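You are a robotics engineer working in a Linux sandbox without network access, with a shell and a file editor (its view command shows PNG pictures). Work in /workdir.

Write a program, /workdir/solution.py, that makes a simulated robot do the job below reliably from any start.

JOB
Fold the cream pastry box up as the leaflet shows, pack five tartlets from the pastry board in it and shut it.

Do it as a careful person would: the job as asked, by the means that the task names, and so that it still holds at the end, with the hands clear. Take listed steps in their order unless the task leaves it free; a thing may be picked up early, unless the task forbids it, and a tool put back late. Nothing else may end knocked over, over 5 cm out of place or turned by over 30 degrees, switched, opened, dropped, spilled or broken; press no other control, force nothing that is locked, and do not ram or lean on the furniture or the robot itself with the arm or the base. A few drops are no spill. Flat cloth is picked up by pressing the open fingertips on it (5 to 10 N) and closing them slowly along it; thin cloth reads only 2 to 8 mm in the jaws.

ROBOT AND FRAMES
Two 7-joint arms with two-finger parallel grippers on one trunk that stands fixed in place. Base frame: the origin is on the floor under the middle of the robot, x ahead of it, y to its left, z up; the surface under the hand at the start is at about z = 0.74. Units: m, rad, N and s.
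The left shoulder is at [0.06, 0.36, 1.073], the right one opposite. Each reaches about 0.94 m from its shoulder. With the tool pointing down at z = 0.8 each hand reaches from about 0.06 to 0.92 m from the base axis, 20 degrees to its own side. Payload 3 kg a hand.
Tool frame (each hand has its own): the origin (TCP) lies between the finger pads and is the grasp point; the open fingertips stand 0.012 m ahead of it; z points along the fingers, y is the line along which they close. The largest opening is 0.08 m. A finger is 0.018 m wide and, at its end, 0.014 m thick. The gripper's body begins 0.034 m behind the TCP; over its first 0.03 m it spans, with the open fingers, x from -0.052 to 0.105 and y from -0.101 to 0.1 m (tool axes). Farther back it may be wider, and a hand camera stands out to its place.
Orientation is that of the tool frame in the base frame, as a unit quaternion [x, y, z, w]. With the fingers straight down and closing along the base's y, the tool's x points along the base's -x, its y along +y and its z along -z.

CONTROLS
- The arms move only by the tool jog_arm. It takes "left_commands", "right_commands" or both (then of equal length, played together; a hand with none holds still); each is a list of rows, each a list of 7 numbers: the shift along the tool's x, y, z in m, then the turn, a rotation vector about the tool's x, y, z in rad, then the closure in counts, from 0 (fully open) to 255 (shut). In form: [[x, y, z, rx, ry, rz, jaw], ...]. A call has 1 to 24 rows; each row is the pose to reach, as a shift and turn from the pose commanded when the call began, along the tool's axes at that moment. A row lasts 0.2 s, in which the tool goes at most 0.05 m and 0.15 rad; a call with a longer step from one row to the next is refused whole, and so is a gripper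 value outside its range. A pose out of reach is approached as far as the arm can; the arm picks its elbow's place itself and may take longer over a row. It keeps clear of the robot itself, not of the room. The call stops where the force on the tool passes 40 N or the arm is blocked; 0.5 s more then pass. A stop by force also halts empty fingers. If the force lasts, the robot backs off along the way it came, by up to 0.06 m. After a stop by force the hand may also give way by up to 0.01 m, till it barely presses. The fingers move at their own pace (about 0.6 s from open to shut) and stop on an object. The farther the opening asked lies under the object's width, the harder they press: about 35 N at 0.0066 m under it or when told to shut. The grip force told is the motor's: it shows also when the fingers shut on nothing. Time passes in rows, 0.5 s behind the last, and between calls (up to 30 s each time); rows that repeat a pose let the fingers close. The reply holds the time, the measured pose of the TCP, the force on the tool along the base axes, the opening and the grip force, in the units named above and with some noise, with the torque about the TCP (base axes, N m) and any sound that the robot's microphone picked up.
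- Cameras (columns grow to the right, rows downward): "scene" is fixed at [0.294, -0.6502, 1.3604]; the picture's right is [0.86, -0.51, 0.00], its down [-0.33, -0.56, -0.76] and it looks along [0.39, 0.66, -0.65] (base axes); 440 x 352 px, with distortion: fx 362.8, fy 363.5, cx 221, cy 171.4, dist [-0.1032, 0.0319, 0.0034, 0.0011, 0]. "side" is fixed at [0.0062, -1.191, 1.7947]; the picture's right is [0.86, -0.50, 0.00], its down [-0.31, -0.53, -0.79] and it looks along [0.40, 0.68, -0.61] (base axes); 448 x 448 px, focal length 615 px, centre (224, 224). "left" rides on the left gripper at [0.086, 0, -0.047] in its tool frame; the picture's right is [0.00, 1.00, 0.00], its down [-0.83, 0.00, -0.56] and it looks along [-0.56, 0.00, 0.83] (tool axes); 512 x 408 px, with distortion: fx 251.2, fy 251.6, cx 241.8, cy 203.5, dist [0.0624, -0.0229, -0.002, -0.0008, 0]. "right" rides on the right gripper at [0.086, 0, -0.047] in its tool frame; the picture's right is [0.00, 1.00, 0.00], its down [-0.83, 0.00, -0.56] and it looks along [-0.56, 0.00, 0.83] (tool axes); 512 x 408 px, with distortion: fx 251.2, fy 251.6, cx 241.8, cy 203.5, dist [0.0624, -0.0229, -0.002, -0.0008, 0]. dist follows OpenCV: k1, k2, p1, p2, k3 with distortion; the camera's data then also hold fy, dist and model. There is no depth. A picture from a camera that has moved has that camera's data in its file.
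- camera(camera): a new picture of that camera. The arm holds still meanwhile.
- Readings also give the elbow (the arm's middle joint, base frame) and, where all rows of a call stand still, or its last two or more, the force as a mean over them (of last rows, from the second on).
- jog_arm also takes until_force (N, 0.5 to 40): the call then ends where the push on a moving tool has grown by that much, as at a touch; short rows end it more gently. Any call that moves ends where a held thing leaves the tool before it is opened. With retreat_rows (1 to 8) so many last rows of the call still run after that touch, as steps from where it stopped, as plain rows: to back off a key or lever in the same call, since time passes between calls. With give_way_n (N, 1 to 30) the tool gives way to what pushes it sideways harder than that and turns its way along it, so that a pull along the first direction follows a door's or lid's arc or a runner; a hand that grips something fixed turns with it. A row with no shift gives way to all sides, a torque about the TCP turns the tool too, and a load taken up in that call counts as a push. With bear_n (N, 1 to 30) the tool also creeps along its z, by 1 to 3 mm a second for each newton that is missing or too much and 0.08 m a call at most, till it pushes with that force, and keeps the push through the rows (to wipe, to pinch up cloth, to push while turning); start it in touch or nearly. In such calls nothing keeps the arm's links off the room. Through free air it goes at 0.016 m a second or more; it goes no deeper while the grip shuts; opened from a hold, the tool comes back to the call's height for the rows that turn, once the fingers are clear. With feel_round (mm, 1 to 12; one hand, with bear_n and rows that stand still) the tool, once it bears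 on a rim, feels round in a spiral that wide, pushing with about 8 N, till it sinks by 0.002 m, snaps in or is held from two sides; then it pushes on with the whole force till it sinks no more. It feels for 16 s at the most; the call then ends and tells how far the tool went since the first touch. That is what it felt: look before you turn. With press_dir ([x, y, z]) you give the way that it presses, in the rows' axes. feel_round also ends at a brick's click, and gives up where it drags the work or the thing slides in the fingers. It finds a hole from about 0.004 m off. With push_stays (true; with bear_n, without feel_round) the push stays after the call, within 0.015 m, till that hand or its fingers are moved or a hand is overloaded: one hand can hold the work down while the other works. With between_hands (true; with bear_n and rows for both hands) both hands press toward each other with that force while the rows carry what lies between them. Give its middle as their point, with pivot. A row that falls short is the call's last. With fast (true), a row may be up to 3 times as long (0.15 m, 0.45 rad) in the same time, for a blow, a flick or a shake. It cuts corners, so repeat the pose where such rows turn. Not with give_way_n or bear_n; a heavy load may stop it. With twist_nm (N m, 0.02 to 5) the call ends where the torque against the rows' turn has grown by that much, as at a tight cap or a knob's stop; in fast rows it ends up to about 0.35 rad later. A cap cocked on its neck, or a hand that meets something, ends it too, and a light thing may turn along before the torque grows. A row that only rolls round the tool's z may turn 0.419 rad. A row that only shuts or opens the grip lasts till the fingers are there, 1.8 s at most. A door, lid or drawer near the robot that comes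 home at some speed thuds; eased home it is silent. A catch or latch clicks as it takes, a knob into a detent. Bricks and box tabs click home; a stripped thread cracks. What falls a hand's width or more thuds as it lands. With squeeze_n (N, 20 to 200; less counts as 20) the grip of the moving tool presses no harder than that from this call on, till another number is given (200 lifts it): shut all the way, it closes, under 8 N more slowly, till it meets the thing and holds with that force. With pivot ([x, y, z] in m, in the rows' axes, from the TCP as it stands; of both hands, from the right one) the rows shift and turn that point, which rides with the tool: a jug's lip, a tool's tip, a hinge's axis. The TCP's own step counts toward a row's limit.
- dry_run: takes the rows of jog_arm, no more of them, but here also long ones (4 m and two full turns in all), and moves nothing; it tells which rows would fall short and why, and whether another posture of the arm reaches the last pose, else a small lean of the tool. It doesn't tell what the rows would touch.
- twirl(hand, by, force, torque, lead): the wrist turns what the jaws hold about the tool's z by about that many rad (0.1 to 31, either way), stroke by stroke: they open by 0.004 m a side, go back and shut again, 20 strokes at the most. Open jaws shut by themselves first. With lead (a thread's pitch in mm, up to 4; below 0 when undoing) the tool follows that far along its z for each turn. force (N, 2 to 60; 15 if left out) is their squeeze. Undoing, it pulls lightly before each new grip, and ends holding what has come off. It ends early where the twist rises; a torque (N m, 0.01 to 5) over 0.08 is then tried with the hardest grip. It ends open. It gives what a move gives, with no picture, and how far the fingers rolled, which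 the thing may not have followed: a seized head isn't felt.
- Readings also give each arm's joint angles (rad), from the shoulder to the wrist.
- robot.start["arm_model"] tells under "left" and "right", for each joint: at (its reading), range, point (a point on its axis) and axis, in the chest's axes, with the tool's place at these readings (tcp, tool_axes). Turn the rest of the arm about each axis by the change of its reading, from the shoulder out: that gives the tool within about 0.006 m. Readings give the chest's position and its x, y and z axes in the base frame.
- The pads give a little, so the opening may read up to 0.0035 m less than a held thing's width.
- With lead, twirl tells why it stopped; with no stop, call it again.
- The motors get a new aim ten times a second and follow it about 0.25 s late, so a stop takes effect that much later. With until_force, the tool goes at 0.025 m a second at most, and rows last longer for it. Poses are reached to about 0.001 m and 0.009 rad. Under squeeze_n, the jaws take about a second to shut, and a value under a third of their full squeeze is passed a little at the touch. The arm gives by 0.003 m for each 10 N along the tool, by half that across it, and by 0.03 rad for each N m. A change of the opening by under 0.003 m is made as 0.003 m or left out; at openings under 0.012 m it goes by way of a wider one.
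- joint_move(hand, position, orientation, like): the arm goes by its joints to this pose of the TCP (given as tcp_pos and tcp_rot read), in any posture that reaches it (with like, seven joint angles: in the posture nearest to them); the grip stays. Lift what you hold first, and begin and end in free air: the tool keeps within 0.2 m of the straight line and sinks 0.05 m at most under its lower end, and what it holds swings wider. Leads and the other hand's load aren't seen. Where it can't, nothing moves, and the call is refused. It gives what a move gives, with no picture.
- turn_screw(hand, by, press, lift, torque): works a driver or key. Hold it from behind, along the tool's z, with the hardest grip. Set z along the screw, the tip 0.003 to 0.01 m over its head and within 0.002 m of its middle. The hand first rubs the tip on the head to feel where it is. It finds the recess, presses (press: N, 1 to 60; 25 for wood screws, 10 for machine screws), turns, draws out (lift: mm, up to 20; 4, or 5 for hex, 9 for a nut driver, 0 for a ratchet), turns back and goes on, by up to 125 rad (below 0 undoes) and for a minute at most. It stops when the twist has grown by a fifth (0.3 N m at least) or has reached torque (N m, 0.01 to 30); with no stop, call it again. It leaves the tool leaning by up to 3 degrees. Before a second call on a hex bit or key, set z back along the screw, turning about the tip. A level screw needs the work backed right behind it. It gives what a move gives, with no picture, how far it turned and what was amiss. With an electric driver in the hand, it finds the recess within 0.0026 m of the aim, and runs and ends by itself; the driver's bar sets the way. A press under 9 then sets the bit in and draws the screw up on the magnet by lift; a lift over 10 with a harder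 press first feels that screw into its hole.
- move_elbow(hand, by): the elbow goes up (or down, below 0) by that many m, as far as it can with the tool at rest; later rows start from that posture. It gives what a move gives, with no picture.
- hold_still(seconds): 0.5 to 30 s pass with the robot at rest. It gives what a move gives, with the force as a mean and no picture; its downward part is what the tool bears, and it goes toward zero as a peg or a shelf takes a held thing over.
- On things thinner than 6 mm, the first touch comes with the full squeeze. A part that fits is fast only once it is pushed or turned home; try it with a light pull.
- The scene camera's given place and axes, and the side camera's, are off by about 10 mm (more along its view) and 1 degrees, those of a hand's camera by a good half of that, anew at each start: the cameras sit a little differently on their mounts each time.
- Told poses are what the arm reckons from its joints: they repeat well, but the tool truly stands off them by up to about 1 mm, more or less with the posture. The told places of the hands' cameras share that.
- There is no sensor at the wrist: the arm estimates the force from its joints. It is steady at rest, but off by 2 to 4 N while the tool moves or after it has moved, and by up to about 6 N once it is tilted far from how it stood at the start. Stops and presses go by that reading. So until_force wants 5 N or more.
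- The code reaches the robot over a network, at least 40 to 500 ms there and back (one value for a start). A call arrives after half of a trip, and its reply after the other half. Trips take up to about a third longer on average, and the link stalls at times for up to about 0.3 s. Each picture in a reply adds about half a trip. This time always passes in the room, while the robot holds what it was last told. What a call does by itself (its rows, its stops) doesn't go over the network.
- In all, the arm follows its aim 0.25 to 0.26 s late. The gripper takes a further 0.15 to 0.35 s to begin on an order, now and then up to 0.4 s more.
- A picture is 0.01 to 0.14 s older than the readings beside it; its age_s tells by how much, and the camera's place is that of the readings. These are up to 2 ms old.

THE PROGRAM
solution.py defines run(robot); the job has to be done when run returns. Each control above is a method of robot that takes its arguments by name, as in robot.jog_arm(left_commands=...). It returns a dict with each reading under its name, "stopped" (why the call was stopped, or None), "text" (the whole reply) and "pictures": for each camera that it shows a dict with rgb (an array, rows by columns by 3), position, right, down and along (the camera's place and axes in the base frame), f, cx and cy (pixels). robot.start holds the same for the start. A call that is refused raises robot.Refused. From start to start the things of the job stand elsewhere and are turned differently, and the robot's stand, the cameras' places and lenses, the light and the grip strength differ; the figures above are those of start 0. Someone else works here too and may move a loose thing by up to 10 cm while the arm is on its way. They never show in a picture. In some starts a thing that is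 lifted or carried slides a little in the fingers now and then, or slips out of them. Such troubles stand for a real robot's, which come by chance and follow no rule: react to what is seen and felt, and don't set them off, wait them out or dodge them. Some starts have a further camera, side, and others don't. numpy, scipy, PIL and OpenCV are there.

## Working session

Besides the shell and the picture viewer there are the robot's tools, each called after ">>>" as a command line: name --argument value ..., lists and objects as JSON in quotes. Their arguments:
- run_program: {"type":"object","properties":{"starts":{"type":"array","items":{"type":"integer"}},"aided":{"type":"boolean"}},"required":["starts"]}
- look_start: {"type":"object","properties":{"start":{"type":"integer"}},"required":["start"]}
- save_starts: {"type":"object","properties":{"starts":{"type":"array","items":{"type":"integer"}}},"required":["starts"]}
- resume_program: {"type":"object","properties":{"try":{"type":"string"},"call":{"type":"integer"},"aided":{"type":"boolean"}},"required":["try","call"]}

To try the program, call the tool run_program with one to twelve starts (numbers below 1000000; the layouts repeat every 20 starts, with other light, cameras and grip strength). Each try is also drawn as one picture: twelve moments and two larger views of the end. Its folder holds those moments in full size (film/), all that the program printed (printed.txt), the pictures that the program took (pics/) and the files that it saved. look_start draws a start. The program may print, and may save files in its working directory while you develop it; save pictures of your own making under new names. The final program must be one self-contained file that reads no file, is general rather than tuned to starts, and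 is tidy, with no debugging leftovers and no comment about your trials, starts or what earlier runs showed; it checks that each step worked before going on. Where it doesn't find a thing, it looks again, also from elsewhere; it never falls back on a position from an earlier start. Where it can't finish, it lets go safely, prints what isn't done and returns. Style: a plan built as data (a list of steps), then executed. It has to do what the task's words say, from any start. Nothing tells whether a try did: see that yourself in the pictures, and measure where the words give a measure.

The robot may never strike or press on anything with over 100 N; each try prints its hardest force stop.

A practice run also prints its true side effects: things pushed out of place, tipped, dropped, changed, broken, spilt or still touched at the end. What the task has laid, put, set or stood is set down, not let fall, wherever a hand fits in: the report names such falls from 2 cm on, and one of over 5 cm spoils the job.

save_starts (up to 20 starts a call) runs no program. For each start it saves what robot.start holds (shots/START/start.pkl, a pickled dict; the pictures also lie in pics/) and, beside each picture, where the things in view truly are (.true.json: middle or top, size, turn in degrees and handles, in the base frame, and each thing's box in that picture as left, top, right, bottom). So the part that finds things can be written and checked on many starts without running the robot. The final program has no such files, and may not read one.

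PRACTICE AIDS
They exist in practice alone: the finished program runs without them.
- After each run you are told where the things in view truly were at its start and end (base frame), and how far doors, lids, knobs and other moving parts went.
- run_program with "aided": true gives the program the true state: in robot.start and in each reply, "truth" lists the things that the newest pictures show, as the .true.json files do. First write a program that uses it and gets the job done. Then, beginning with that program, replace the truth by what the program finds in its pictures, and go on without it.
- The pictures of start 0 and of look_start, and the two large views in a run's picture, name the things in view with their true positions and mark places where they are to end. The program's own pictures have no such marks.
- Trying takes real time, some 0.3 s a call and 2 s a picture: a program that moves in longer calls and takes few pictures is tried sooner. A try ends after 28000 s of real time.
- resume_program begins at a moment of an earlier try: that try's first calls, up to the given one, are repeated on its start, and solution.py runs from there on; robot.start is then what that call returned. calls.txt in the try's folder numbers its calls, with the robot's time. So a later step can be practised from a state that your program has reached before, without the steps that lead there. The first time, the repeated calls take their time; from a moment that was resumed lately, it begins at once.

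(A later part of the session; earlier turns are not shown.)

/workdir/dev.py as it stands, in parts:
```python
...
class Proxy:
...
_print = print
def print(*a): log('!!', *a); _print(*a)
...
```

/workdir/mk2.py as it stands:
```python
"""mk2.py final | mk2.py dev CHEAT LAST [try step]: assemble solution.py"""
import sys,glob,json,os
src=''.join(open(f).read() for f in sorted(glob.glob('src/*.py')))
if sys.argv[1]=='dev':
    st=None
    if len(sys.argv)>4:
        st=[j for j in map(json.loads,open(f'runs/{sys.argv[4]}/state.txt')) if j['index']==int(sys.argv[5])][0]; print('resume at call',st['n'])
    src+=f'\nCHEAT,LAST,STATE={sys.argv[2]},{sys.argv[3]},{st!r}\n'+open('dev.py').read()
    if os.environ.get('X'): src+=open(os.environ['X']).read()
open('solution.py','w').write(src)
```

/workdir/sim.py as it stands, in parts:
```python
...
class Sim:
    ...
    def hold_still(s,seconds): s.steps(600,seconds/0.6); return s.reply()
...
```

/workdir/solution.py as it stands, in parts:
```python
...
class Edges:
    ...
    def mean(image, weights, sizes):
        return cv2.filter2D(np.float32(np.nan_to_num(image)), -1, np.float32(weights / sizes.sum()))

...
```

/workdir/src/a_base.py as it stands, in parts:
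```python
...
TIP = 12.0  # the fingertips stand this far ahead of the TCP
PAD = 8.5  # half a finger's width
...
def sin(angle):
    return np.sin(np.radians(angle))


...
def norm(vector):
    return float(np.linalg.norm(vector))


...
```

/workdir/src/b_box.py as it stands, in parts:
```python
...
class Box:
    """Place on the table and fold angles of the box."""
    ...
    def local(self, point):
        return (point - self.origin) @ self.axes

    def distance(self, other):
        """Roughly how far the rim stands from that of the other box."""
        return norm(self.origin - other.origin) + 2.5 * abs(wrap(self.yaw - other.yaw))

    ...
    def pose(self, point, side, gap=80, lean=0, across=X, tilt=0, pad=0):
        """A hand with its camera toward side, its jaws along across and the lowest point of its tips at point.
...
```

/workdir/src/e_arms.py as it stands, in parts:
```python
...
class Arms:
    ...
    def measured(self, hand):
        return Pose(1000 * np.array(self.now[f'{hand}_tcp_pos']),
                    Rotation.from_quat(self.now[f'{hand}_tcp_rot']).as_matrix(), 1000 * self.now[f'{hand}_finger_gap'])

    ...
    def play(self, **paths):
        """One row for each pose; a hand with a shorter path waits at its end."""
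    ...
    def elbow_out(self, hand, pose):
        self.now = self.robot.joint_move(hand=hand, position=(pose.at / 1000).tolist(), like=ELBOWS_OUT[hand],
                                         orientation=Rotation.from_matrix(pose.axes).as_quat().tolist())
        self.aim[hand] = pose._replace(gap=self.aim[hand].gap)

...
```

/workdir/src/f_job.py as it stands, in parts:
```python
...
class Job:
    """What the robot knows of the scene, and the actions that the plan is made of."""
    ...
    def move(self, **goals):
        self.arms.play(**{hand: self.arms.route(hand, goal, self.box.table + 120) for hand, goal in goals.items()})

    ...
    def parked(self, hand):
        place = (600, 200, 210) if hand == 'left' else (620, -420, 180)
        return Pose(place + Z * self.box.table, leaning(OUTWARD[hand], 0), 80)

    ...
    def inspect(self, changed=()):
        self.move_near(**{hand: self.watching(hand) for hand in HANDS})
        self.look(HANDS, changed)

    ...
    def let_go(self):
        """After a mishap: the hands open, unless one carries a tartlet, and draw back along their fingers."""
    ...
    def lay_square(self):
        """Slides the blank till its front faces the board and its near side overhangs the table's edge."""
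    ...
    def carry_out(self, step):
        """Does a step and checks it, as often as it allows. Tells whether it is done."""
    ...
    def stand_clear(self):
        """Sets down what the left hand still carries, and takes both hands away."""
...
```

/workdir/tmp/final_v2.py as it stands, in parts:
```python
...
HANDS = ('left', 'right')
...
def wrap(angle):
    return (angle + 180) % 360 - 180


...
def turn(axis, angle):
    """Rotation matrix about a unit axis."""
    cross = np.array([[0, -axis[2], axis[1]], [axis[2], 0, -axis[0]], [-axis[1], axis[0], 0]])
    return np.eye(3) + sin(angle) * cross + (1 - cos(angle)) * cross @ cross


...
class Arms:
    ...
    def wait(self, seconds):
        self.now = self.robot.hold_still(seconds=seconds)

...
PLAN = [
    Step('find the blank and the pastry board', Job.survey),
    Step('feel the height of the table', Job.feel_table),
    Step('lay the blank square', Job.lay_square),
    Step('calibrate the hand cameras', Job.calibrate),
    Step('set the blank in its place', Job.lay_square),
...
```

```bash
cd /workdir && cat > tmp/x_hold2.py <<'E'

def run(robot):
    P = Proxy(robot); job = P.job = Job(P); rng = np.random.default_rng(int(1e4 * robot.start['right_tcp_pos'][0]))
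    for step in PLAN[:3]: job.carry_out(step)
    job.move(right=job.parked('right')); job.arms.elbow_out('right', job.parked('right'))
    job.move(left=job.box.pose((0, -108, 30), -Y, lean=18))
    out = open('cycles.txt', 'w'); arms = job.arms; events = 0
    while P.t < 1300 and events < 8:
        T = P.true; job.box = Box(T.x, T.y, T.yaw, job.box.table); y = rng.uniform(-118, -104); x = rng.uniform(-3, 3); phase = 'go'; where = None
        def at(z, dx=0, dy=0): return job.box.pose((x + dx, y + dy, z), -Y, lean=18)
        try:
            phase = 'press'
            arms.play(left=arms.line('left', [at(9)]) + [at(z) for z in (6, 3, 0, -2.5, -5, -7)] + [at(-7)] * 4)
            m = arms.measured('left'); where = P.true.local(m.at + m.axes @ (PAD, 0, TIP)); F = np.array(arms.now['left_ft_force'])
            phase = 'wiggle'
            arms.play(left=[at(-7, 1.5 * sin(a), 1.5 * sin(2 * a)) for a in range(0, 361, 30)] + [at(-7)] * 4 + [at(0), at(8), at(14)])
            out.write(f'{P.t:.0f} {y:.1f} {where[1]:.1f} {where[2]:.2f} {norm(F):.0f} ok\n')
        except Failed as e:
            events += 1; T2 = P.true
            line = f'{P.t:.0f} {y:.1f} {where} {phase} {str(e)[:20]} {str(e).split("limit at")[-1][:6]} moved {T2.distance(T):.0f}'
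            out.write(line + '\n'); _print(line)
            job.let_go()
            try:
                job.inspect(); 
                if job.box.distance(job.home) > 30: job.move(left=job.parked('left')); job.lay_square()
                job.move(right=job.parked('right'), left=job.box.pose((0, -108, 30), -Y, lean=18))
            except Failed as e2: _print(e2); break
        out.flush()
        if P.true.distance(job.home) > 40:
            job.move(left=job.parked('left')); job.lay_square(); job.move(right=job.parked('right'), left=job.box.pose((0, -108, 30), -Y, lean=18))
    job.stand_clear()
E
X=tmp/x_hold2.py python3 mk2.py dev 0 26
```

```text
(no output)
```

>>> run_program --starts '[118,100,101,114]' --aided true

```text
start 118: the program ran to its end; ended at 1309 s after 384 calls; force stops 0; side effects: none; picture: runs/074_start118/film.png
truly, at the start (base frame, m): cream pastry box middle [0.638, -0.123, 0.741], turned -162.0 degrees; tartlet middle [0.753, 0.302, 0.761], turned 32.0 degrees; cream pastry box inside top [0.639, -0.125, 0.743], turned -162.0 degrees; tartlet middle [0.638, 0.207, 0.761], turned 57.0 degrees; tartlet middle [0.701, 0.142, 0.761], turned -18.0 degrees; tartlet middle [0.727, 0.222, 0.761], turned 7.0 degrees; tartlet middle [0.664, 0.287, 0.761], turned 82.0 degrees; cream pastry box right side middle [0.523, -0.16, 0.741], turned to 0.0 degrees (shut 90.0, open 0.0); pastry board middle [0.689, 0.235, 0.746], turned -18.0 degrees; cream pastry box back wall middle [0.668, -0.217, 0.741], turned to -0.0 degrees (shut 90.0, open 0.0); cream pastry box right back ear middle [0.553, -0.253, 0.741], turned to 0.0 degrees (shut 90.0, open 0.0); cream pastry box front wall middle [0.609, -0.029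, 0.741], turned to -0.0 degrees (shut 90.0, open 0.0); cream pastry box right front ear middle [0.493, -0.064, 0.741], turned to -0.0 degrees (shut 90.0, open 0.0); cream pastry box lid middle [0.696, -0.305, 0.741], turned to 0.0 degrees (shut 90.0, open 0.0); cream pastry box right lid wing middle [0.592, -0.342, 0.741], turned to 0.0 degrees (shut 90.0, open 0.0); cream pastry box wall top middle [0.6, -0.003, 0.741], turned to -0.0 degrees (shut 90.0, open 0.0)
truly, at the end (base frame, m): cream pastry box middle [0.554, -0.174, 0.742], turned -177.0 degrees; tartlet middle [0.753, 0.302, 0.761], turned 32.0 degrees; cream pastry box inside top [0.554, -0.175, 0.743], turned -177.0 degrees; tartlet middle [0.638, 0.207, 0.761], turned 57.0 degrees; tartlet middle [0.701, 0.142, 0.761], turned -18.0 degrees; tartlet middle [0.727, 0.222, 0.761], turned 7.0 degrees; tartlet middle [0.664, 0.287, 0.761], turned 82.0 degrees; cream pastry box lid flap middle [0.57, -0.453, 0.741], turned to 0.0 degrees (shut 90.0, open 0.0); cream pastry box lid middle [0.565, -0.365, 0.741], turned to 0.0 degrees (shut 90.0, open 0.0); cream pastry box left lid wing middle [0.675, -0.361, 0.742], turned to 0.0 degrees (shut 90.0, open 0.0); pastry board middle [0.689, 0.235, 0.746], turned -18.0 degrees; cream pastry box back wall middle [0.56, -0.272, 0.742], turned to 0.0 degrees (shut 90.0, open 0.0); cream pastry box left back ear middle [0.68, -0.264, 0.742], turned to 0.0 degrees (shut 90.0, open 0.0); cream pastry box right lid wing middle [0.455, -0.374, 0.742], turned to 0.0 degrees (shut 90.0, open 0.0); cream pastry box right back ear middle [0.439, -0.278, 0.742], turned to 0.0 degrees (shut 90.0, open 0.0); cream pastry box inner wall middle [0.545, -0.021, 0.742], turned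 to 0.0 degrees (shut 90.0, open 0.0)
truly, parts that move: cream pastry box right side turns from 90 (shut) to 0 (open) degrees: 0 at the start, 0 to 0 on the way, 0 at the end; cream pastry box back wall turns from 90 (shut) to 0 (open) degrees: -0 at the start, -0 to -0 on the way, 0 at the end; cream pastry box right back ear turns from 90 (shut) to 0 (open) degrees: 0 at the start, 0 to 0 on the way, 0 at the end; cream pastry box front wall turns from 90 (shut) to 0 (open) degrees: -0 at the start, -0.1 to -0 on the way, -0 at the end; cream pastry box right front ear turns from 90 (shut) to 0 (open) degrees: -0 at the start, -0 to -0 on the way, -0 at the end; cream pastry box lid turns from 90 (shut) to 0 (open) degrees: 0 at the start, 0 to 0 on the way, 0 at the end; cream pastry box right lid wing turns from 90 (shut) to 0 (open) degrees: 0 at the start, 0 to 0 on the way, 0 at the end; cream pastry box wall top turns from 90 (shut) to 0 (open) degrees: -0 at the start, -0 to 0.4 on the way, 0 at the end

start 100: the program ran to its end; ended at 1304 s after 377 calls; force stops 2, the hardest at 40 N; side effects: none; picture: runs/074_start100/film.png
truly, at the start (base frame, m): cream pastry box middle [0.665, -0.058, 0.741], turned 169.0 degrees; tartlet middle [0.637, 0.191, 0.761], turned -83.0 degrees; cream pastry box inside top [0.665, -0.059, 0.743], turned 169.0 degrees; tartlet middle [0.717, 0.164, 0.761], turned -58.0 degrees; tartlet middle [0.557, 0.217, 0.761], turned -108.0 degrees; tartlet middle [0.702, 0.253, 0.761], turned -8.0 degrees; tartlet middle [0.622, 0.28, 0.761], turned -33.0 degrees; pastry board middle [0.65, 0.229, 0.746], turned -108.0 degrees; cream pastry box right back ear middle [0.528, -0.131, 0.741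], turned to 0.0 degrees (shut 90.0, open 0.0); cream pastry box right side middle [0.546, -0.035, 0.741], turned to 0.0 degrees (shut 90.0, open 0.0); cream pastry box right front ear middle [0.565, 0.063, 0.741], turned to -0.0 degrees (shut 90.0, open 0.0); cream pastry box inner wall middle [0.694, 0.092, 0.741], turned to 0.0 degrees (shut 90.0, open 0.0); cream pastry box right lid wing middle [0.52, -0.228, 0.741], turned to 0.0 degrees (shut 90.0, open 0.0); cream pastry box wall top middle [0.689, 0.066, 0.741], turned to -0.0 degrees (shut 90.0, open 0.0); cream pastry box front wall middle [0.683, 0.039, 0.741], turned to -0.0 degrees (shut 90.0, open 0.0); cream pastry box back wall middle [0.646, -0.154, 0.741], turned to -0.0 degrees (shut 90.0, open 0.0)
truly, at the end (base frame, m): cream pastry box middle [0.537, -0.169, 0.742], turned -176.0 degrees; tartlet middle [0.637, 0.191, 0.761], turned -83.0 degrees; cream pastry box inside top [0.537, -0.171, 0.743], turned -176.0 degrees; tartlet middle [0.717, 0.164, 0.761], turned -58.0 degrees; tartlet middle [0.557, 0.217, 0.761], turned -108.0 degrees; tartlet middle [0.702, 0.253, 0.761], turned -8.0 degrees; tartlet middle [0.622, 0.28, 0.761], turned -33.0 degrees; cream pastry box lid flap middle [0.554, -0.448, 0.741], turned to 0.0 degrees (shut 90.0, open 0.0); cream pastry box left lid wing middle [0.659, -0.356, 0.742], turned to 0.0 degrees (shut 90.0, open 0.0); cream pastry box lid middle [0.549, -0.36, 0.741], turned to 0.0 degrees (shut 90.0, open 0.0); pastry board middle [0.65, 0.229, 0.746], turned -108.0 degrees; cream pastry box left back ear middle [0.663, -0.259, 0.742], turned to 0.1 degrees (shut 90.0, open 0.0); cream pastry box back wall middle [0.543, -0.267, 0.742], turned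 to 0.0 degrees (shut 90.0, open 0.0); cream pastry box right lid wing middle [0.439, -0.37, 0.742], turned to 0.0 degrees (shut 90.0, open 0.0); cream pastry box right back ear middle [0.423, -0.274, 0.742], turned to 0.0 degrees (shut 90.0, open 0.0); cream pastry box inner wall middle [0.527, -0.017, 0.742], turned to 0.0 degrees (shut 90.0, open 0.0)
truly, parts that move: cream pastry box right back ear turns from 90 (shut) to 0 (open) degrees: 0 at the start, 0 to 0.1 on the way, 0 at the end; cream pastry box right side turns from 90 (shut) to 0 (open) degrees: 0 at the start, 0 to 0 on the way, 0 at the end; cream pastry box right front ear turns from 90 (shut) to 0 (open) degrees: -0 at the start, -0 to -0 on the way, 0 at the end; cream pastry box inner wall turns from 90 (shut) to 0 (open) degrees: 0 at the start, 0 to 0 on the way, 0 at the end; cream pastry box right lid wing turns from 90 (shut) to 0 (open) degrees: 0 at the start, 0 to 0 on the way, 0 at the end; cream pastry box wall top turns from 90 (shut) to 0 (open) degrees: -0 at the start, -0 to 0.4 on the way, 0.3 at the end; cream pastry box front wall turns from 90 (shut) to 0 (open) degrees: -0 at the start, -0.1 to -0 on the way, -0 at the end; cream pastry box back wall turns from 90 (shut) to 0 (open) degrees: -0 at the start, -0 to -0 on the way, 0 at the end
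632 -117.2 [   0.3 -125.5    2.8] wiggle stopped in row 10 (l  40 N  moved 2
1254 -117.4 [   0.2 -125.5    3. ] wiggle stopped in row 10 (l  40 N  moved 2

start 101: the program ran to its end; ended at 1309 s after 410 calls; force stops 0; side effects: none; picture: runs/074_start101/film.png
truly, at the start (base frame, m): cream pastry box middle [0.592, -0.176, 0.741], turned 169.0 degrees; tartlet middle [0.627, 0.204, 0.761], turned -88.0 degrees; cream pastry box inside top [0.591, -0.177, 0.743], turned 169.0 degrees; tartlet middle [0.697, 0.261, 0.761], turned -13.0 degrees; tartlet middle [0.704, 0.171, 0.761], turned -63.0 degrees; tartlet middle [0.62, 0.294, 0.761], turned -38.0 degrees; tartlet middle [0.549, 0.238, 0.761], turned -113.0 degrees; cream pastry box left side middle [0.71, -0.199, 0.741], turned to 0.0 degrees (shut 90.0, open 0.0); pastry board middle [0.642, 0.241, 0.746], turned -113.0 degrees; cream pastry box left back ear middle [0.691, -0.295, 0.741], turned to 0.0 degrees (shut 90.0, open 0.0); cream pastry box back wall middle [0.573, -0.272, 0.741], turned to -0.0 degrees (shut 90.0, open 0.0); cream pastry box left front ear middle [0.729, -0.101, 0.741], turned to -0.0 degrees (shut 90.0, open 0.0); cream pastry box front wall middle [0.611, -0.079, 0.741], turned to -0.0 degrees (shut 90.0, open 0.0); cream pastry box left lid wing middle [0.662, -0.388, 0.741], turned to 0.0 degrees (shut 90.0, open 0.0); cream pastry box lid middle [0.555, -0.363, 0.741], turned to 0.0 degrees (shut 90.0, open 0.0); cream pastry box wall top middle [0.616, -0.052, 0.741], turned to -0.0 degrees (shut 90.0, open 0.0)
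truly, at the end (base frame, m): cream pastry box middle [0.538, -0.184, 0.742], turned 179.0 degrees; tartlet middle [0.627, 0.204, 0.761], turned -88.0 degrees; cream pastry box inside top [0.538, -0.185, 0.743], turned 179.0 degrees; tartlet middle [0.697, 0.261, 0.761], turned -13.0 degrees; tartlet middle [0.704, 0.171, 0.761], turned -63.0 degrees; tartlet middle [0.62, 0.294, 0.761], turned -38.0 degrees; tartlet middle [0.549, 0.238, 0.761], turned -113.0 degrees; cream pastry box left lid wing middle [0.647, -0.379, 0.741], turned to -0.0 degrees (shut 90.0, open 0.0); cream pastry box lid middle [0.536, -0.375, 0.741], turned to 0.0 degrees (shut 90.0, open 0.0); cream pastry box lid flap middle [0.536, -0.464, 0.741], turned to 0.0 degrees (shut 90.0, open 0.0); pastry board middle [0.642, 0.241, 0.746], turned -113.0 degrees; cream pastry box left back ear middle [0.658, -0.283, 0.742], turned to 0.0 degrees (shut 90.0, open 0.0); cream pastry box back wall middle [0.537, -0.282, 0.742], turned to 0.0 degrees (shut 90.0, open 0.0); cream pastry box right lid wing middle [0.426, -0.377, 0.742], turned to 0.0 degrees (shut 90.0, open 0.0); cream pastry box left side middle [0.659, -0.185, 0.742], turned to 0.0 degrees (shut 90.0, open 0.0); cream pastry box right back ear middle [0.417, -0.28, 0.742], turned to 0.1 degrees (shut 90.0, open 0.0)
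truly, parts that move: cream pastry box left side turns from 90 (shut) to 0 (open) degrees: 0 at the start, 0 to 0 on the way, 0 at the end; cream pastry box left back ear turns from 90 (shut) to 0 (open) degrees: 0 at the start, 0 to 0 on the way, 0 at the end; cream pastry box back wall turns from 90 (shut) to 0 (open) degrees: -0 at the start, -0 to -0 on the way, 0 at the end; cream pastry box left front ear turns from 90 (shut) to 0 (open) degrees: -0 at the start, -0 to -0 on the way, 0 at the end; cream pastry box front wall turns from 90 (shut) to 0 (open) degrees: -0 at the start, -0 to -0 on the way, -0 at the end; cream pastry box left lid wing turns from 90 (shut) to 0 (open) degrees: 0 at the start, 0 to 0 on the way, -0 at the end; cream pastry box lid turns from 90 (shut) to 0 (open) degrees: 0 at the start, 0 to 0 on the way, 0 at the end; cream pastry box wall top turns from 90 (shut) to 0 (open) degrees: -0 at the start, -0 to 0.3 on the way, 0 at the end

start 114: the program ran to its end; ended at 1310 s after 414 calls; force stops 2, the hardest at 40 N; side effects: none; picture: runs/074_start114/film.png
truly, at the start (base frame, m): cream pastry box middle [0.679, -0.044, 0.741], turned 176.0 degrees; tartlet middle [0.591, 0.275, 0.761], turned 111.0 degrees; cream pastry box inside top [0.679, -0.046, 0.743], turned 176.0 degrees; tartlet middle [0.63, 0.356, 0.761], turned 61.0 degrees; tartlet middle [0.541, 0.343, 0.761], turned 136.0 degrees; tartlet middle [0.581, 0.424, 0.761], turned 86.0 degrees; tartlet middle [0.68, 0.289, 0.761], turned 36.0 degrees; cream pastry box right side middle [0.558, -0.035, 0.741], turned to 0.0 degrees (shut 90.0, open 0.0); cream pastry box right back ear middle [0.551, -0.133, 0.741], turned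 to 0.0 degrees (shut 90.0, open 0.0); cream pastry box right front ear middle [0.566, 0.065, 0.741], turned to -0.0 degrees (shut 90.0, open 0.0); cream pastry box right lid wing middle [0.554, -0.23, 0.741], turned to 0.0 degrees (shut 90.0, open 0.0); pastry board middle [0.598, 0.333, 0.746], turned 36.0 degrees; cream pastry box back wall middle [0.671, -0.142, 0.741], turned to -0.0 degrees (shut 90.0, open 0.0); cream pastry box front wall middle [0.686, 0.054, 0.741], turned to -0.0 degrees (shut 90.0, open 0.0); cream pastry box wall top middle [0.688, 0.081, 0.741], turned to -0.0 degrees (shut 90.0, open 0.0); cream pastry box lid middle [0.664, -0.235, 0.741], turned to 0.0 degrees (shut 90.0, open 0.0)
truly, at the end (base frame, m): cream pastry box middle [0.525, -0.183, 0.742], turned -178.0 degrees; tartlet middle [0.591, 0.275, 0.761], turned 111.0 degrees; cream pastry box inside top [0.525, -0.185, 0.743], turned -178.0 degrees; tartlet middle [0.63, 0.356, 0.761], turned 61.0 degrees; tartlet middle [0.541, 0.343, 0.761], turned 136.0 degrees; tartlet middle [0.581, 0.424, 0.761], turned 86.0 degrees; tartlet middle [0.68, 0.289, 0.761], turned 36.0 degrees; cream pastry box left lid wing middle [0.642, -0.373, 0.741], turned to 0.0 degrees (shut 90.0, open 0.0); cream pastry box lid flap middle [0.536, -0.463, 0.742], turned to 0.0 degrees (shut 90.0, open 0.0); cream pastry box lid middle [0.532, -0.374, 0.741], turned to 0.0 degrees (shut 90.0, open 0.0); cream pastry box left back ear middle [0.649, -0.276, 0.742], turned to 0.1 degrees (shut 90.0, open 0.0); pastry board middle [0.598, 0.333, 0.746], turned 36.0 degrees; cream pastry box back wall middle [0.528, -0.281, 0.742], turned to 0.0 degrees (shut 90.0, open 0.0); cream pastry box right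 lid wing middle [0.422, -0.381, 0.742], turned to 0.0 degrees (shut 90.0, open 0.0); cream pastry box left side middle [0.645, -0.178, 0.742], turned to 0.0 degrees (shut 90.0, open 0.0); cream pastry box right back ear middle [0.408, -0.285, 0.742], turned to 0.1 degrees (shut 90.0, open 0.0)
truly, parts that move: cream pastry box right side turns from 90 (shut) to 0 (open) degrees: 0 at the start, 0 to 0 on the way, 0 at the end; cream pastry box right back ear turns from 90 (shut) to 0 (open) degrees: 0 at the start, 0 to 0.1 on the way, 0.1 at the end; cream pastry box right front ear turns from 90 (shut) to 0 (open) degrees: -0 at the start, -0 to -0 on the way, 0 at the end; cream pastry box right lid wing turns from 90 (shut) to 0 (open) degrees: 0 at the start, 0 to 0 on the way, 0 at the end; cream pastry box back wall turns from 90 (shut) to 0 (open) degrees: -0 at the start, -0 to -0 on the way, 0 at the end; cream pastry box front wall turns from 90 (shut) to 0 (open) degrees: -0 at the start, -0.1 to -0 on the way, -0 at the end; cream pastry box wall top turns from 90 (shut) to 0 (open) degrees: -0 at the start, -0 to 0.3 on the way, 0.3 at the end; cream pastry box lid turns from 90 (shut) to 0 (open) degrees: 0 at the start, 0 to 0 on the way, 0 at the end
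860 -118.0 [   0.7 -125.4    3. ] wiggle stopped in row 10 (l  40 N  moved 1
1258 -116.5 [   3.2 -124.7    3.2] wiggle stopped in row 10 (l  40 N  moved 2
```

```bash
cd /workdir && cp tmp/final_v2.py solution.py && python3 - <<'E'
import glob,numpy as np
R=[]
for f in glob.glob('runs/074_*/cycles.txt'):
    for l in open(f):
        w=l.split()
        if w[-1]=='ok': R.append([float(v) for v in w[1:5]])
R=np.array(R); print(len(R))
for lo in range(-128,-110,2):
    m=(R[:,1]>=lo)&(R[:,1]<lo+2)
    if m.any(): print(lo,m.sum(),R[m,2].mean().round(2),R[m,2].std().round(2),R[m,3].mean().round(1))
E
```

```text
612
-128 9 3.0 0.24 18.4
-126 77 3.0 0.19 20.1
-124 69 2.89 0.24 19.4
-122 92 2.94 0.19 18.8
-120 99 3.07 0.19 19.2
-118 69 3.0 0.17 20.1
-116 106 3.01 0.19 19.5
-114 83 3.04 0.18 19.0
-112 8 3.09 0.1 19.0
```

```bash
cd /workdir && cat > solution.py <<'E'
def run(robot):
    print(robot.start['text'][:900])
    robot.hold_still(seconds=1)
E
```

```text
(no output)
```

>>> resume_program --try "072_start118" --call 94

```text
start 118: the program ran to its end; ended at 164 s after 1 calls; force stops 1, the hardest at 97 N; side effects: tart box on the floor; picture: runs/075_start118/film.png
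truly, at the start (base frame, m): cream pastry box middle [0.638, -0.123, 0.741], turned -162.0 degrees; tartlet middle [0.753, 0.302, 0.761], turned 32.0 degrees; cream pastry box inside top [0.639, -0.125, 0.743], turned -162.0 degrees; tartlet middle [0.638, 0.207, 0.761], turned 57.0 degrees; tartlet middle [0.701, 0.142, 0.761], turned -18.0 degrees; tartlet middle [0.727, 0.222, 0.761], turned 7.0 degrees; tartlet middle [0.664, 0.287, 0.761], turned 82.0 degrees; cream pastry box right side middle [0.523, -0.16, 0.741], turned to 0.0 degrees (shut 90.0, open 0.0); pastry board middle [0.689, 0.235, 0.746], turned -18.0 degrees; cream pastry box back wall middle [0.668, -0.217, 0.741], turned to -0.0 degrees (shut 90.0, open 0.0); cream pastry box right back ear middle [0.553, -0.253, 0.741], turned to 0.0 degrees (shut 90.0, open 0.0); cream pastry box front wall middle [0.609, -0.029, 0.741], turned to -0.0 degrees (shut 90.0, open 0.0); cream pastry box right front ear middle [0.493, -0.064, 0.741], turned to -0.0 degrees (shut 90.0, open 0.0); cream pastry box lid middle [0.696, -0.305, 0.741], turned to 0.0 degrees (shut 90.0, open 0.0); cream pastry box right lid wing middle [0.592, -0.342, 0.741], turned to 0.0 degrees (shut 90.0, open 0.0); cream pastry box wall top middle [0.6, -0.003, 0.741], turned to -0.0 degrees (shut 90.0, open 0.0)
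truly, at the end (base frame, m): cream pastry box middle [0.392, -0.262, 0.028], turned 47.0 degrees; tartlet middle [0.753, 0.302, 0.761], turned 32.0 degrees; tartlet middle [0.701, 0.142, 0.761], turned -18.0 degrees; tartlet middle [0.727, 0.222, 0.761], turned 7.0 degrees; tartlet middle [0.664, 0.287, 0.761], turned 82.0 degrees; pastry board middle [0.689, 0.235, 0.746], turned -18.0 degrees
truly, parts that move: cream pastry box right side turns from 90 (shut) to 0 (open) degrees: 0 at the start, 0 to 38.8 on the way, 38.8 at the end; cream pastry box back wall turns from 90 (shut) to 0 (open) degrees: -0 at the start, -0 to -0 on the way, -0 at the end; cream pastry box right back ear turns from 90 (shut) to 0 (open) degrees: 0 at the start, 0 to 0 on the way, 0 at the end; cream pastry box front wall turns from 90 (shut) to 0 (open) degrees: -0 at the start, -0.5 to -0 on the way, -0.5 at the end; cream pastry box right front ear turns from 90 (shut) to 0 (open) degrees: -0 at the start, -0 to 0.1 on the way, 0.1 at the end; cream pastry box lid turns from 90 (shut) to 0 (open) degrees: 0 at the start, 0 to 0 on the way, 0 at the end; cream pastry box right lid wing turns from 90 (shut) to 0 (open) degrees: 0 at the start, 0 to 0 on the way, 0 at the end; cream pastry box wall top turns from 90 (shut) to 0 (open) degrees: -0 at the start, -0 to 0.5 on the way, 0.5 at the end
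time_s: 162.6
left_tcp_pos: [0.5335, -0.0636, 0.7543]
left_tcp_rot: [0.691, 0.706, -0.105, 0.11]
left_ft_force: [2.0, 1.9, 3.4]
left_torque: [0.11, 0.09, -0.06]
left_finger_gap: 0.0796
left_gripper_force: 0.1
left_joint angles: [0.126, 0.859, 0.536, 1.955, -0.482, 0.281, -0.63]
left_elbow: [0.3379, 0.2829, 1.226]
right_tcp_pos: [0.5606, -0.2545, 0.9057]
right_tcp_rot: [0.715, -0.698, -0.031, -0.023]
right_ft_force: [0.5, 0.0, 0.1]
right_torque: [0.13, 0.01, -0.1]
right_finger_gap: 0.08
right_gripper_force: 0.2
right_joint angles: [-1.04, 0.457, 1.216, 2.328, -0.546, 0.723, -1.03]
right_elbow: [0.21, -0.4628, 1.3439]
right joints allow a turn about the tool's z of: [3.491, -2.967]
chest position: [-0.0004, -0.0002, 1.0731]
chest axes: [[1.0, 0.0001, 0.0003], [-0.0001, 1.0, 0.0003], [-0.0003, -0.0003, 1.0]]
stops so far: 1, the hardest at 97 N
stopped in row 3 (left hand): the force on the
```

```bash
cd /workdir && cp tmp/final_v2.py solution.py; ls -l --time-style=full-iso runs/074_start100/ | cut -c30-; ls -l --time-style=full-iso runs/074_start100/pics | sed -n '2p;$p' | cut -c30-; cat src/c_see.py | sed -n 1,400p
```

```text
464 1970-01-01 00:00:00.000000000 +0000 calls.txt
277 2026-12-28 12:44:30.808234821 +0000 cycles.txt
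096 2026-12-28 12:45:12.421757900 +0000 film
012 1970-01-01 00:00:00.000000000 +0000 film.png
663 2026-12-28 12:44:34.172927591 +0000 joints.txt
271 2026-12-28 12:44:34.172927591 +0000 log.txt
933 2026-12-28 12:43:52.957754996 +0000 looks.txt
096 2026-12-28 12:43:52.588998289 +0000 pics
155 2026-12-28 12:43:04.585753228 +0000 printed.txt
620 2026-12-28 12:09:19.338343645 +0000 solution.py
789 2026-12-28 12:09:50.858992916 +0000 state.txt
821 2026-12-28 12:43:52.621754983 +0000 views.txt
74 1970-01-01 00:00:00.000000000 +0000 000_left.json
58 1970-01-01 00:00:00.000000000 +0000 428_right.png


# ---------------------------------------------------------------------------
# Seeing the box: its cut edges are matched to the edges in hand-camera pictures
# ---------------------------------------------------------------------------

SLOTS = [[(s * 36, -69.7), (s * 71, -69.7), (s * 71, -65.2), (s * 36, -65.2)] for s in (1, -1)]
# Colours: weights of log red, green and blue, and a floor that keeps shadows from counting.
PALE = (-1, 0, 2), 12  # card is paler than wood and than its own cut edges
WARM = (1, 0, -1), 40  # wood is warmer than the floor
GOLDEN = (0.3, 0.7, -1), 8  # pastry is more golden than wood or card
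LIGHT = (1, 0, 0), 12  # the board is lighter than the table
EDGE = 0.06  # step of paleness per pixel that counts as a full edge
BINS = 12  # directions of edges told apart


def outward(outline):
    """Corners of an outline, its sides as vectors, and their outward normals."""
    corners = np.array(outline, float)
    sides = np.roll(corners, -1, 0) - corners
    normals = sides[:, ::-1] * (1, -1) / np.linalg.norm(sides, axis=1)[:, None]
    return corners, sides, normals * np.sign(((corners - corners.mean(0)) * normals).sum(1))[:, None]


def edge_marks():
    """Points along the card's free edges: panel, x, y, outward normal, and the fold that hides it while flat."""
    marks = []
    for panel, (name, (parent, _, outline)) in enumerate(PANELS.items()):
        creases = [(NAMES.index(child), np.array(o[:2])) for child, (p, _, o) in PANELS.items() if p == name]
        creases += [(panel, np.array(outline[:2]))] if parent else []
        for shape, sign in [(outline, 1)] + [(slot, -1) for slot in SLOTS if not parent]:
            for corner, side, normal in zip(*outward(shape)):
                count = int(norm(side) / 5)
                for point in corner + side * (np.arange(count)[:, None] + 0.5) / max(count, 1):
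                    on = [fold for fold, (a, b) in creases if norm(point - a) + norm(point - b) < norm(a - b) + 1e-3]
                    marks.append((panel, *point, *(sign * normal), on[0] if on else 0))
    return np.array(marks)


MARKS = edge_marks()
SHAPES = [outward(outline) for _, _, outline in PANELS.values()]


class Mount:
    """How a hand camera sits off its nominal place: a shift and a turn in its own axes."""

    def __init__(self):
        self.error = np.zeros(6)

    def add(self, key, amount):
        self.error[key] += amount


class View:
    """One picture, freed of distortion. Balls (centre, radius) cover the robot's own parts in it.

    brink is x and z of the table's near edge: the floor beyond it may be paler or darker than the card.
    """

    def __init__(self, picture, mount, balls=(), brink=None):
        self.mount = mount
        self.told_place = 1000 * np.array(picture['position'])
        self.told_axes = np.column_stack([picture['right'], picture['down'], picture['along']])
        self.focal = np.array([picture['f'], picture.get('fy', picture['f'])])
        self.centre = np.array([picture['cx'], picture['cy']])
        lens = np.block([[np.diag(self.focal), self.centre[:, None]], [Z]])
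        self.size = np.array(picture['rgb'].shape[1::-1])
        u, v = cv2.initUndistortRectifyMap(lens, np.array(picture.get('dist', [0.0] * 5), float), None, lens,
                                           self.size.tolist(), cv2.CV_32FC1)
        self.rgb = cv2.remap(np.float32(picture['rgb']), u, v, cv2.INTER_CUBIC, borderMode=cv2.BORDER_REPLICATE)
        self.clear = (np.minimum(u, v) > 3) & (u < self.size[0] - 4) & (v < self.size[1] - 4)
        rays = self.rays(np.dstack(np.meshgrid(*map(np.arange, self.size)))).astype(np.float32)
        for middle, radius in balls:
            offset = np.float32(middle - self.place)
            self.clear &= rays @ offset < np.sqrt(max(offset @ offset - radius ** 2, 0))
        self.floor = np.zeros(self.clear.shape, np.float32)
        if brink:
            self.floor += rays[..., 0] * (self.place[2] - brink[1]) < rays[..., 2] * (self.place[0] - brink[0])
        paleness = cv2.GaussianBlur(self.colour(*PALE), (0, 0), 0.7)
        self.slope = np.dstack([cv2.Scharr(paleness, -1, 1, 0), cv2.Scharr(paleness, -1, 0, 1)]) / 32
        self.slope *= self.clear[..., None]

    @property
    def place(self):
        return self.told_place + self.told_axes @ self.mount.error[:3]

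    @property
    def axes(self):
        return self.told_axes @ Rotation.from_rotvec(self.mount.error[3:], degrees=True).as_matrix()

    def colour(self, weights, floor):
        return np.log(np.maximum(self.rgb, 0) + floor) @ np.float32(weights)

    def pixels(self, points):
        seen = (points - self.place) @ self.axes
        return seen[..., :2] / np.maximum(seen[..., 2:], 1) * self.focal + self.centre

    def rays(self, pixels):
        flat = (pixels - self.centre) / self.focal
        rays = np.concatenate([flat, np.ones_like(flat[..., :1])], -1) @ self.axes.T
        return rays / np.linalg.norm(rays, axis=-1, keepdims=True)

    def ground(self, pixels, height):
        """Where these pixels lie on a level plane."""
        rays = self.rays(np.asarray(pixels, float))
        return self.place + rays * (height - self.place[2]) / np.minimum(rays[..., 2:], -1e-3)

    def read(self, image, pixels):
        pixels = np.float32(pixels).reshape(len(pixels), -1, 2)
        return cv2.remap(image, pixels[..., 0], pixels[..., 1], cv2.INTER_LINEAR)

    def shows(self, pixels):
        u, v = np.clip(np.rint(pixels), 0, self.size - 1).astype(int).T
        return self.clear[v, u]

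    def steps(self, pixels, normals, offsets):
        """Strength of the edges that rise along the normals, at these offsets from the pixels."""
        slope = self.read(self.slope, pixels[:, None] + offsets[:, None] * normals[:, None])
        across = (slope * normals[:, None]).sum(-1)
        across = np.maximum(across, -across * self.read(self.floor, pixels))
        return across * np.clip(5 * across / (np.linalg.norm(slope, axis=-1) + 1e-6) - 3.7, 0, 1)

    def answers(self, spread):
        """For each direction, how well an edge within spread pixels beats chance."""
        maps, length = [], np.linalg.norm(self.slope, axis=-1) + 1e-6
        disc = cv2.getStructuringElement(cv2.MORPH_ELLIPSE, (2 * spread + 1,) * 2)
        for angle in np.arange(BINS) * 360 / BINS:
            across = self.slope @ np.float32([cos(angle), sin(angle)])
            across = np.maximum(across, -across * self.floor)
            near = cv2.dilate(np.clip(across / EDGE, 0, 1) * (across > 0.92 * length), disc)
            near = cv2.GaussianBlur(near, (0, 0), spread / 2)
            maps.append((near - 0.2 - 0.5 * cv2.blur(near, (45, 45))) * self.clear)
        return np.array(maps)


class Edges:
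    """The box's edges that a view should show. Each rises from dark to pale along its normal."""

    def __init__(self, view, box, panels=NAMES):
        rots, shifts = box.panels()
        eyes = np.einsum('nji,nj->ni', rots, view.place - shifts)
        folds = np.abs([90, *box.folds.values()])
        marks = MARKS[(folds[MARKS[:, 5].astype(int)] > 50) & np.isin(MARKS[:, 0], [NAMES.index(p) for p in panels])]
        panel = marks[:, 0].astype(int)
        face = np.outer(np.sign(eyes[panel, 2]), Z)
        middle, out = (np.column_stack([marks[:, i:i + 2], 0 * panel]) for i in (1, 3))
        sight = eyes[panel] - middle
        sight /= np.linalg.norm(sight, axis=1)[:, None]
        strip = ((sight * out).sum(1) > 0.45) & (marks[:, 5] == 0)
        rim = (np.abs(sight[:, 2]) > 0.08) & (((sight * out).sum(1) < 0) | (marks[:, 5] == 0))
        self.view, self.box = view, box
        self.panel = np.r_[panel[rim], panel[strip]]
        self.local = np.r_[(middle + face * CARD / 2)[rim], (middle - face * CARD / 2)[strip]]
        self.weight = np.r_[np.where(marks[rim, 5] == 0, 1, 0.5), np.full(strip.sum(), 0.5)]
        along, pale = np.cross(np.r_[out[rim], out[strip]], Z), np.r_[-out[rim], -face[strip]]
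        points = self.points()
        pixels = view.pixels(points)
        along, pale = (view.pixels(points + np.einsum('nij,nj->ni', rots[self.panel], d)) - pixels
                       for d in (along, pale))
        normal = along[:, ::-1] * (1, -1) / (np.linalg.norm(along, axis=1)[:, None] + 1e-9)
        self.normal = normal * np.sign((normal * pale).sum(1))[:, None]
        self.weight *= np.clip(np.linalg.norm(along, axis=1) * 2, 0, 1)
        self.keep(~self.hidden(points, rots, shifts, eyes))

    def keep(self, which):
        self.panel, self.local, self.weight, self.normal = (
            a[which] for a in (self.panel, self.local, self.weight, self.normal))
        return self

    def hidden(self, points, rots, shifts, eyes):
        hidden = np.zeros(len(points), bool)
        for panel, (corners, _, normals) in enumerate(SHAPES):
            local, eye = (points - shifts[panel]) @ rots[panel], eyes[panel]
            share = (np.sign(eye[2]) * CARD / 2 - local[:, 2]) / (eye[2] - local[:, 2] + 1e-9)
            hit = (local + share[:, None] * (eye - local))[:, :2]
            inside = (hit @ normals.T - (corners * normals).sum(1) < 0.3).all(1)
            hidden |= inside & (share > 1e-3) & (share < 1) & (self.panel != panel)
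        return hidden

    def points(self):
        rots, shifts = self.box.panels()
        return np.einsum('nij,nj->ni', rots[self.panel], self.local) + shifts[self.panel]

    def pixels(self):
        return self.view.pixels(self.points())

    def in_view(self):
        return self.keep(self.view.shows(self.pixels()))

    def support(self):
        """How much of these edges the picture shows within a pixel or so, and how much there is."""
        if not len(self.in_view().panel):
            return 0.0, 0.0
        steps = self.view.steps(self.pixels(), self.normal, np.array([-1, 0, 1])).max(1)
        return float(np.minimum(steps / EDGE, 1) @ self.weight), float(self.weight.sum())

    def lock_on(self, radius):
        """Pairs each edge point with the picture's edge across it."""
        self.target = np.zeros((0, 2))
        if not len(self.in_view().panel):
            return self
        offsets, pixels = np.arange(-radius, radius + 0.1, 0.25), self.pixels()
        steps = self.view.steps(pixels, self.normal, offsets)
        peak = (steps >= np.roll(steps, 1, 1)) & (steps >= np.roll(steps, -1, 1)) & (np.abs(offsets) < radius)
        merit = peak * np.tanh(steps / EDGE) * np.exp(-0.7 * (offsets / radius) ** 2)
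        found = merit.max(1) > 0.2
        self.target = (pixels + offsets[merit.argmax(1), None] * self.normal)[found]
        self.weight = self.weight * merit.max(1)
        return self.keep(found)

    def misses(self):
        return ((self.pixels() - self.target) * self.normal).sum(1)


def search(views, box, reach, swing, step, panels=NAMES):
    """The best place for the box within reach and swing of where it is thought to be."""
    line = np.arange(-reach, reach + 0.1, step)
    shifts = np.array([(x, y, 0) for x in line for y in line])
    totals, yaws = [], box.yaw + np.linspace(-swing, swing, 1 + 2 * int(np.ceil(2.5 * swing / step)))
    answers = [view.answers(int(np.clip(0.7 * step * view.focal[0] / norm(view.place - box.origin), 1, 6)))
               for view in views]
    for yaw in yaws:
        total = np.zeros(len(shifts))
        for view, answer in zip(views, answers):
            edges = Edges(view, Box(box.x, box.y, yaw, box.table, box.folds), panels)
            edges.keep(slice(None, None, 1 + len(edges.panel) * len(shifts) // 400000))
            seen = np.float32((edges.points() - view.place) @ view.axes) + np.float32(shifts @ view.axes)[:, None]
            depth = np.maximum(seen[..., 2], 1)
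            u, v = (np.clip(seen[..., i] / depth * np.float32(view.focal[i]) + np.float32(view.centre[i] + 0.5),
                            0, view.size[i] - 1).astype(np.int32) for i in (0, 1))
            bins = np.rint(np.arctan2(*edges.normal.T[::-1]) * BINS / (2 * np.pi)).astype(int) % BINS
            total += answer[bins, v, u] @ edges.weight
        totals.append(total)
    i, j = np.unravel_index(np.argmax(totals), np.shape(totals))
    return Box(box.x + shifts[j, 0], box.y + shifts[j, 1], yaws[i], box.table, box.folds)


def solve(edges, slack, scale):
    """One round of robust least squares. slack lists what may move: (owner, key, expected error)."""
    weight = np.concatenate([e.weight for e in edges]) / 2
    misses, slopes = np.concatenate([e.misses() for e in edges]), []
    for owner, key, _ in slack:
        owner.add(key, 0.01)
        slopes.append((np.concatenate([e.misses() for e in edges]) - misses) / 0.01)
        owner.add(key, -0.01)
    slopes, change = np.transpose(slopes), np.zeros(len(slack))
    for _ in range(6):
        trusted = slopes.T * weight / (1 + ((misses + slopes @ change) / scale) ** 2) ** 2
        change = -np.linalg.solve(trusted @ slopes + np.diag([error ** -2.0 for _, _, error in slack]),
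                                  trusted @ misses)
    for (owner, key, _), amount in zip(slack, change):
        owner.add(key, amount)


def refine(views, box, slack, panels=NAMES, radii=(4, 3, 2, 2)):
    for radius in radii:
        solve([Edges(view, box, panels).lock_on(radius) for view in views], slack, 0.3 * radius)


def loose(box):
    return [(box, 'x', 20), (box, 'y', 20), (box, 'yaw', 10)]


def support(views, box, panels=NAMES):
    """How much of the box's edges the pictures bear out, and how much of them is in view."""
    return np.sum([Edges(view, box, panels).support() for view in views], 0)


def merit(views, box, panels=NAMES):
    return support(views, box, panels) @ (1, -0.4)


def hand_balls(place, axes, gap, elbow=None):
    """Balls that cover a hand's fingers; with the elbow's place, also its body and forearm."""
    balls = [((0, s * (gap / 2 + y), z), r) for s in (1, -1)
             for y, z, r in ((8, 5, 16), (10, -6, 17), (16, -17, 18), (20, -28, 19), (20, -38, 20))]
    if elbow is None:
        return [(place + axes @ p, r) for p, r in balls]
    balls += [((0, y, -65), 42) for y in (-70, -35, 0, 35, 70)]
    balls += [((-35, 0, -58), 28), ((88, 0, -64), 24), ((55, 0, -80), 16), ((0, 0, -130), 58), ((0, 0, -200), 62)]
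    wrist = place - 230 * axes[:, 2]
    return [(place + axes @ p, r) for p, r in balls] + [(p, 85) for p in np.linspace(wrist, elbow, 6)]


def family(names):
    """These panels and all that hang on them."""
    found = set(names)
    for name, (parent, _, _) in PANELS.items():
        found |= {name} if parent in found else set()
    return [name for name in NAMES if name in found]


def scan(views, box, name, angles, doubt):
    """Sets one crease to the angle that the pictures bear out best; each degree of change costs doubt."""
    before, panels, merits = box.folds[name], family([name]), []
    for angle in angles:
        box.folds[name] = angle
        merits.append(merit(views, box, panels) - doubt * abs(angle - before))
    box.folds[name] = float(angles[np.argmax(merits)])


def fit_folds(views, box, changed):
    locked = TRAY if box.is_tray and 'inner wall' not in changed else {}
    box.folds.update(locked)
    bent = [name for name in CREASES if name in changed or (box.folds[name] > 2 and name not in locked)]
    for name in bent:
        if name in changed:
            scan(views, box, name, np.arange(0, 112, 3), 0.08)
        else:
            scan(views, box, name, box.folds[name] + np.arange(-12, 13, 3), 0.4)
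    refine(views, box, loose(box) + [(box, name, 2 if name in changed else 0.7) for name in bent], radii=(3, 2, 2))
    return box


def locate(views, guess, changed=(), reach=110, swing=25):
    """The box as the views show it, near guess; the creases in changed may stand at any angle.

    A chain of creases is also fitted from square and from sprung back; a square one wins a near tie.
    """
    steady = [name for name in NAMES if name not in family(changed)]
    fits = []
    for folds in [{}] + [dict.fromkeys(changed, angle) for angle in (90, 52) if len(changed) > 1]:
        start = guess.copy()
        start.folds.update(folds)
        rough = search(views, start, reach, swing, 9, steady)
        places = [search(views, box, 15, 5, 3, steady) for box in (start, rough)]
        for box in places:
            refine(views, box, loose(box), steady)
        fits.append(fit_folds(views, max(places, key=lambda box: merit(views, box, steady)), changed))
    return max(fits, key=lambda box: merit(views, box) + 25 * all(box.folds[name] > 75 for name in changed))


def shown(views, box):
    found, expected = support(views, box)
    return found > 0.45 * expected and found > 40


def adjust_mounts(views, box):
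    """Fits the cameras' mounts to several views of the flat blank. Tells whether all of them then agree."""
    edges = [Edges(view, locate([view], box, reach=27, swing=5)).lock_on(3) for view in views]
    slack = loose(box) + [(mount, i, 3 if i < 3 else 0.3) for mount in {view.mount for view in views} for i in range(6)]
    for sighting in edges:
        sighting.box = box
    for scale in (50, 10):
        solve(edges, slack, scale)
    refine(views, box, slack)
    return all(np.median(np.abs(Edges(view, box).lock_on(4).misses())) < 0.8 and shown([view], box) for view in views)
```

```bash
cd /workdir && cat > tmp/x_hold3.py <<'E'

def run(robot):
    P = Proxy(robot); job = P.job = Job(P); rng = np.random.default_rng(int(1e4 * robot.start['right_tcp_pos'][0]))
    for step in PLAN[:7]: job.carry_out(step)
    out = open('cycles.txt', 'w'); arms = job.arms; events = 0
    def hover(): job.move(left=job.box.pose((0, -108, 30), -Y, lean=18), right=job.box.pose((0, 110, 30), Y, lean=15))
    hover()
    while P.t < 4000 and events < 12:
        T = P.true; job.box = Box(T.x, T.y, T.yaw, job.box.table, job.box.folds)
        spin = dict(zip(rng.permutation(HANDS), (0, rng.choice((-6, 6))))); jit = {h: rng.uniform(-1.5, 1.5, 3) for h in HANDS}; t0 = P.t
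        def at(h, z, d=(0, 0)):
            s = 1 if h == 'right' else -1
            return job.box.pose((jit[h][0] + d[0], s * (109 - abs(spin[h])) + jit[h][1] + d[1], z), turn(Z, spin[h] + jit[h][2] / 2) @ (s * Y), lean=16.5 - 1.5 * s)
        try:
            arms.play(**{h: arms.line(h, [at(h, 9)]) + [at(h, z) for z in (6, 3, 0, -2.5, -5, -7)] for h in HANDS})
            for k in range(4):
                arms.play(**{h: [at(h, -7, rng.normal(0, 0.3 * (k % 2), 2)) for _ in range(24)] for h in HANDS})
            arms.play(**{h: [at(h, 0), at(h, 8), at(h, 14)] for h in HANDS})
            out.write(f'{P.t:.0f} {P.t - t0:.0f} {spin["left"]} {spin["right"]} ok\n')
        except Failed as e:
            events += 1; arms.wait(1)
            line = f'{P.t:.0f} after {P.t - t0:.0f} spin {spin["left"]} {spin["right"]} {str(e)[11:32]} {str(e).split("limit at")[-1][:6]}'
            job.let_go()
            try:
                job.inspect(); line += f' moved {job.box.x - T.x:.0f} {job.box.y - T.y:.0f} {wrap(job.box.yaw - T.yaw):.0f}'
                if job.box.distance(job.home) > 45: job.move(left=job.parked('left')); job.lay_square()
                hover()
            except Failed as e2: line += ' ' + str(e2); events = 99
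            out.write(line + '\n'); _print(line)
        out.flush()
        if events < 99 and P.true.distance(job.home) > 45:
            job.move(left=job.parked('left')); job.lay_square(); hover()
    job.stand_clear()
E
X=tmp/x_hold3.py python3 mk2.py dev 0 26
```

```text
(no output)
```

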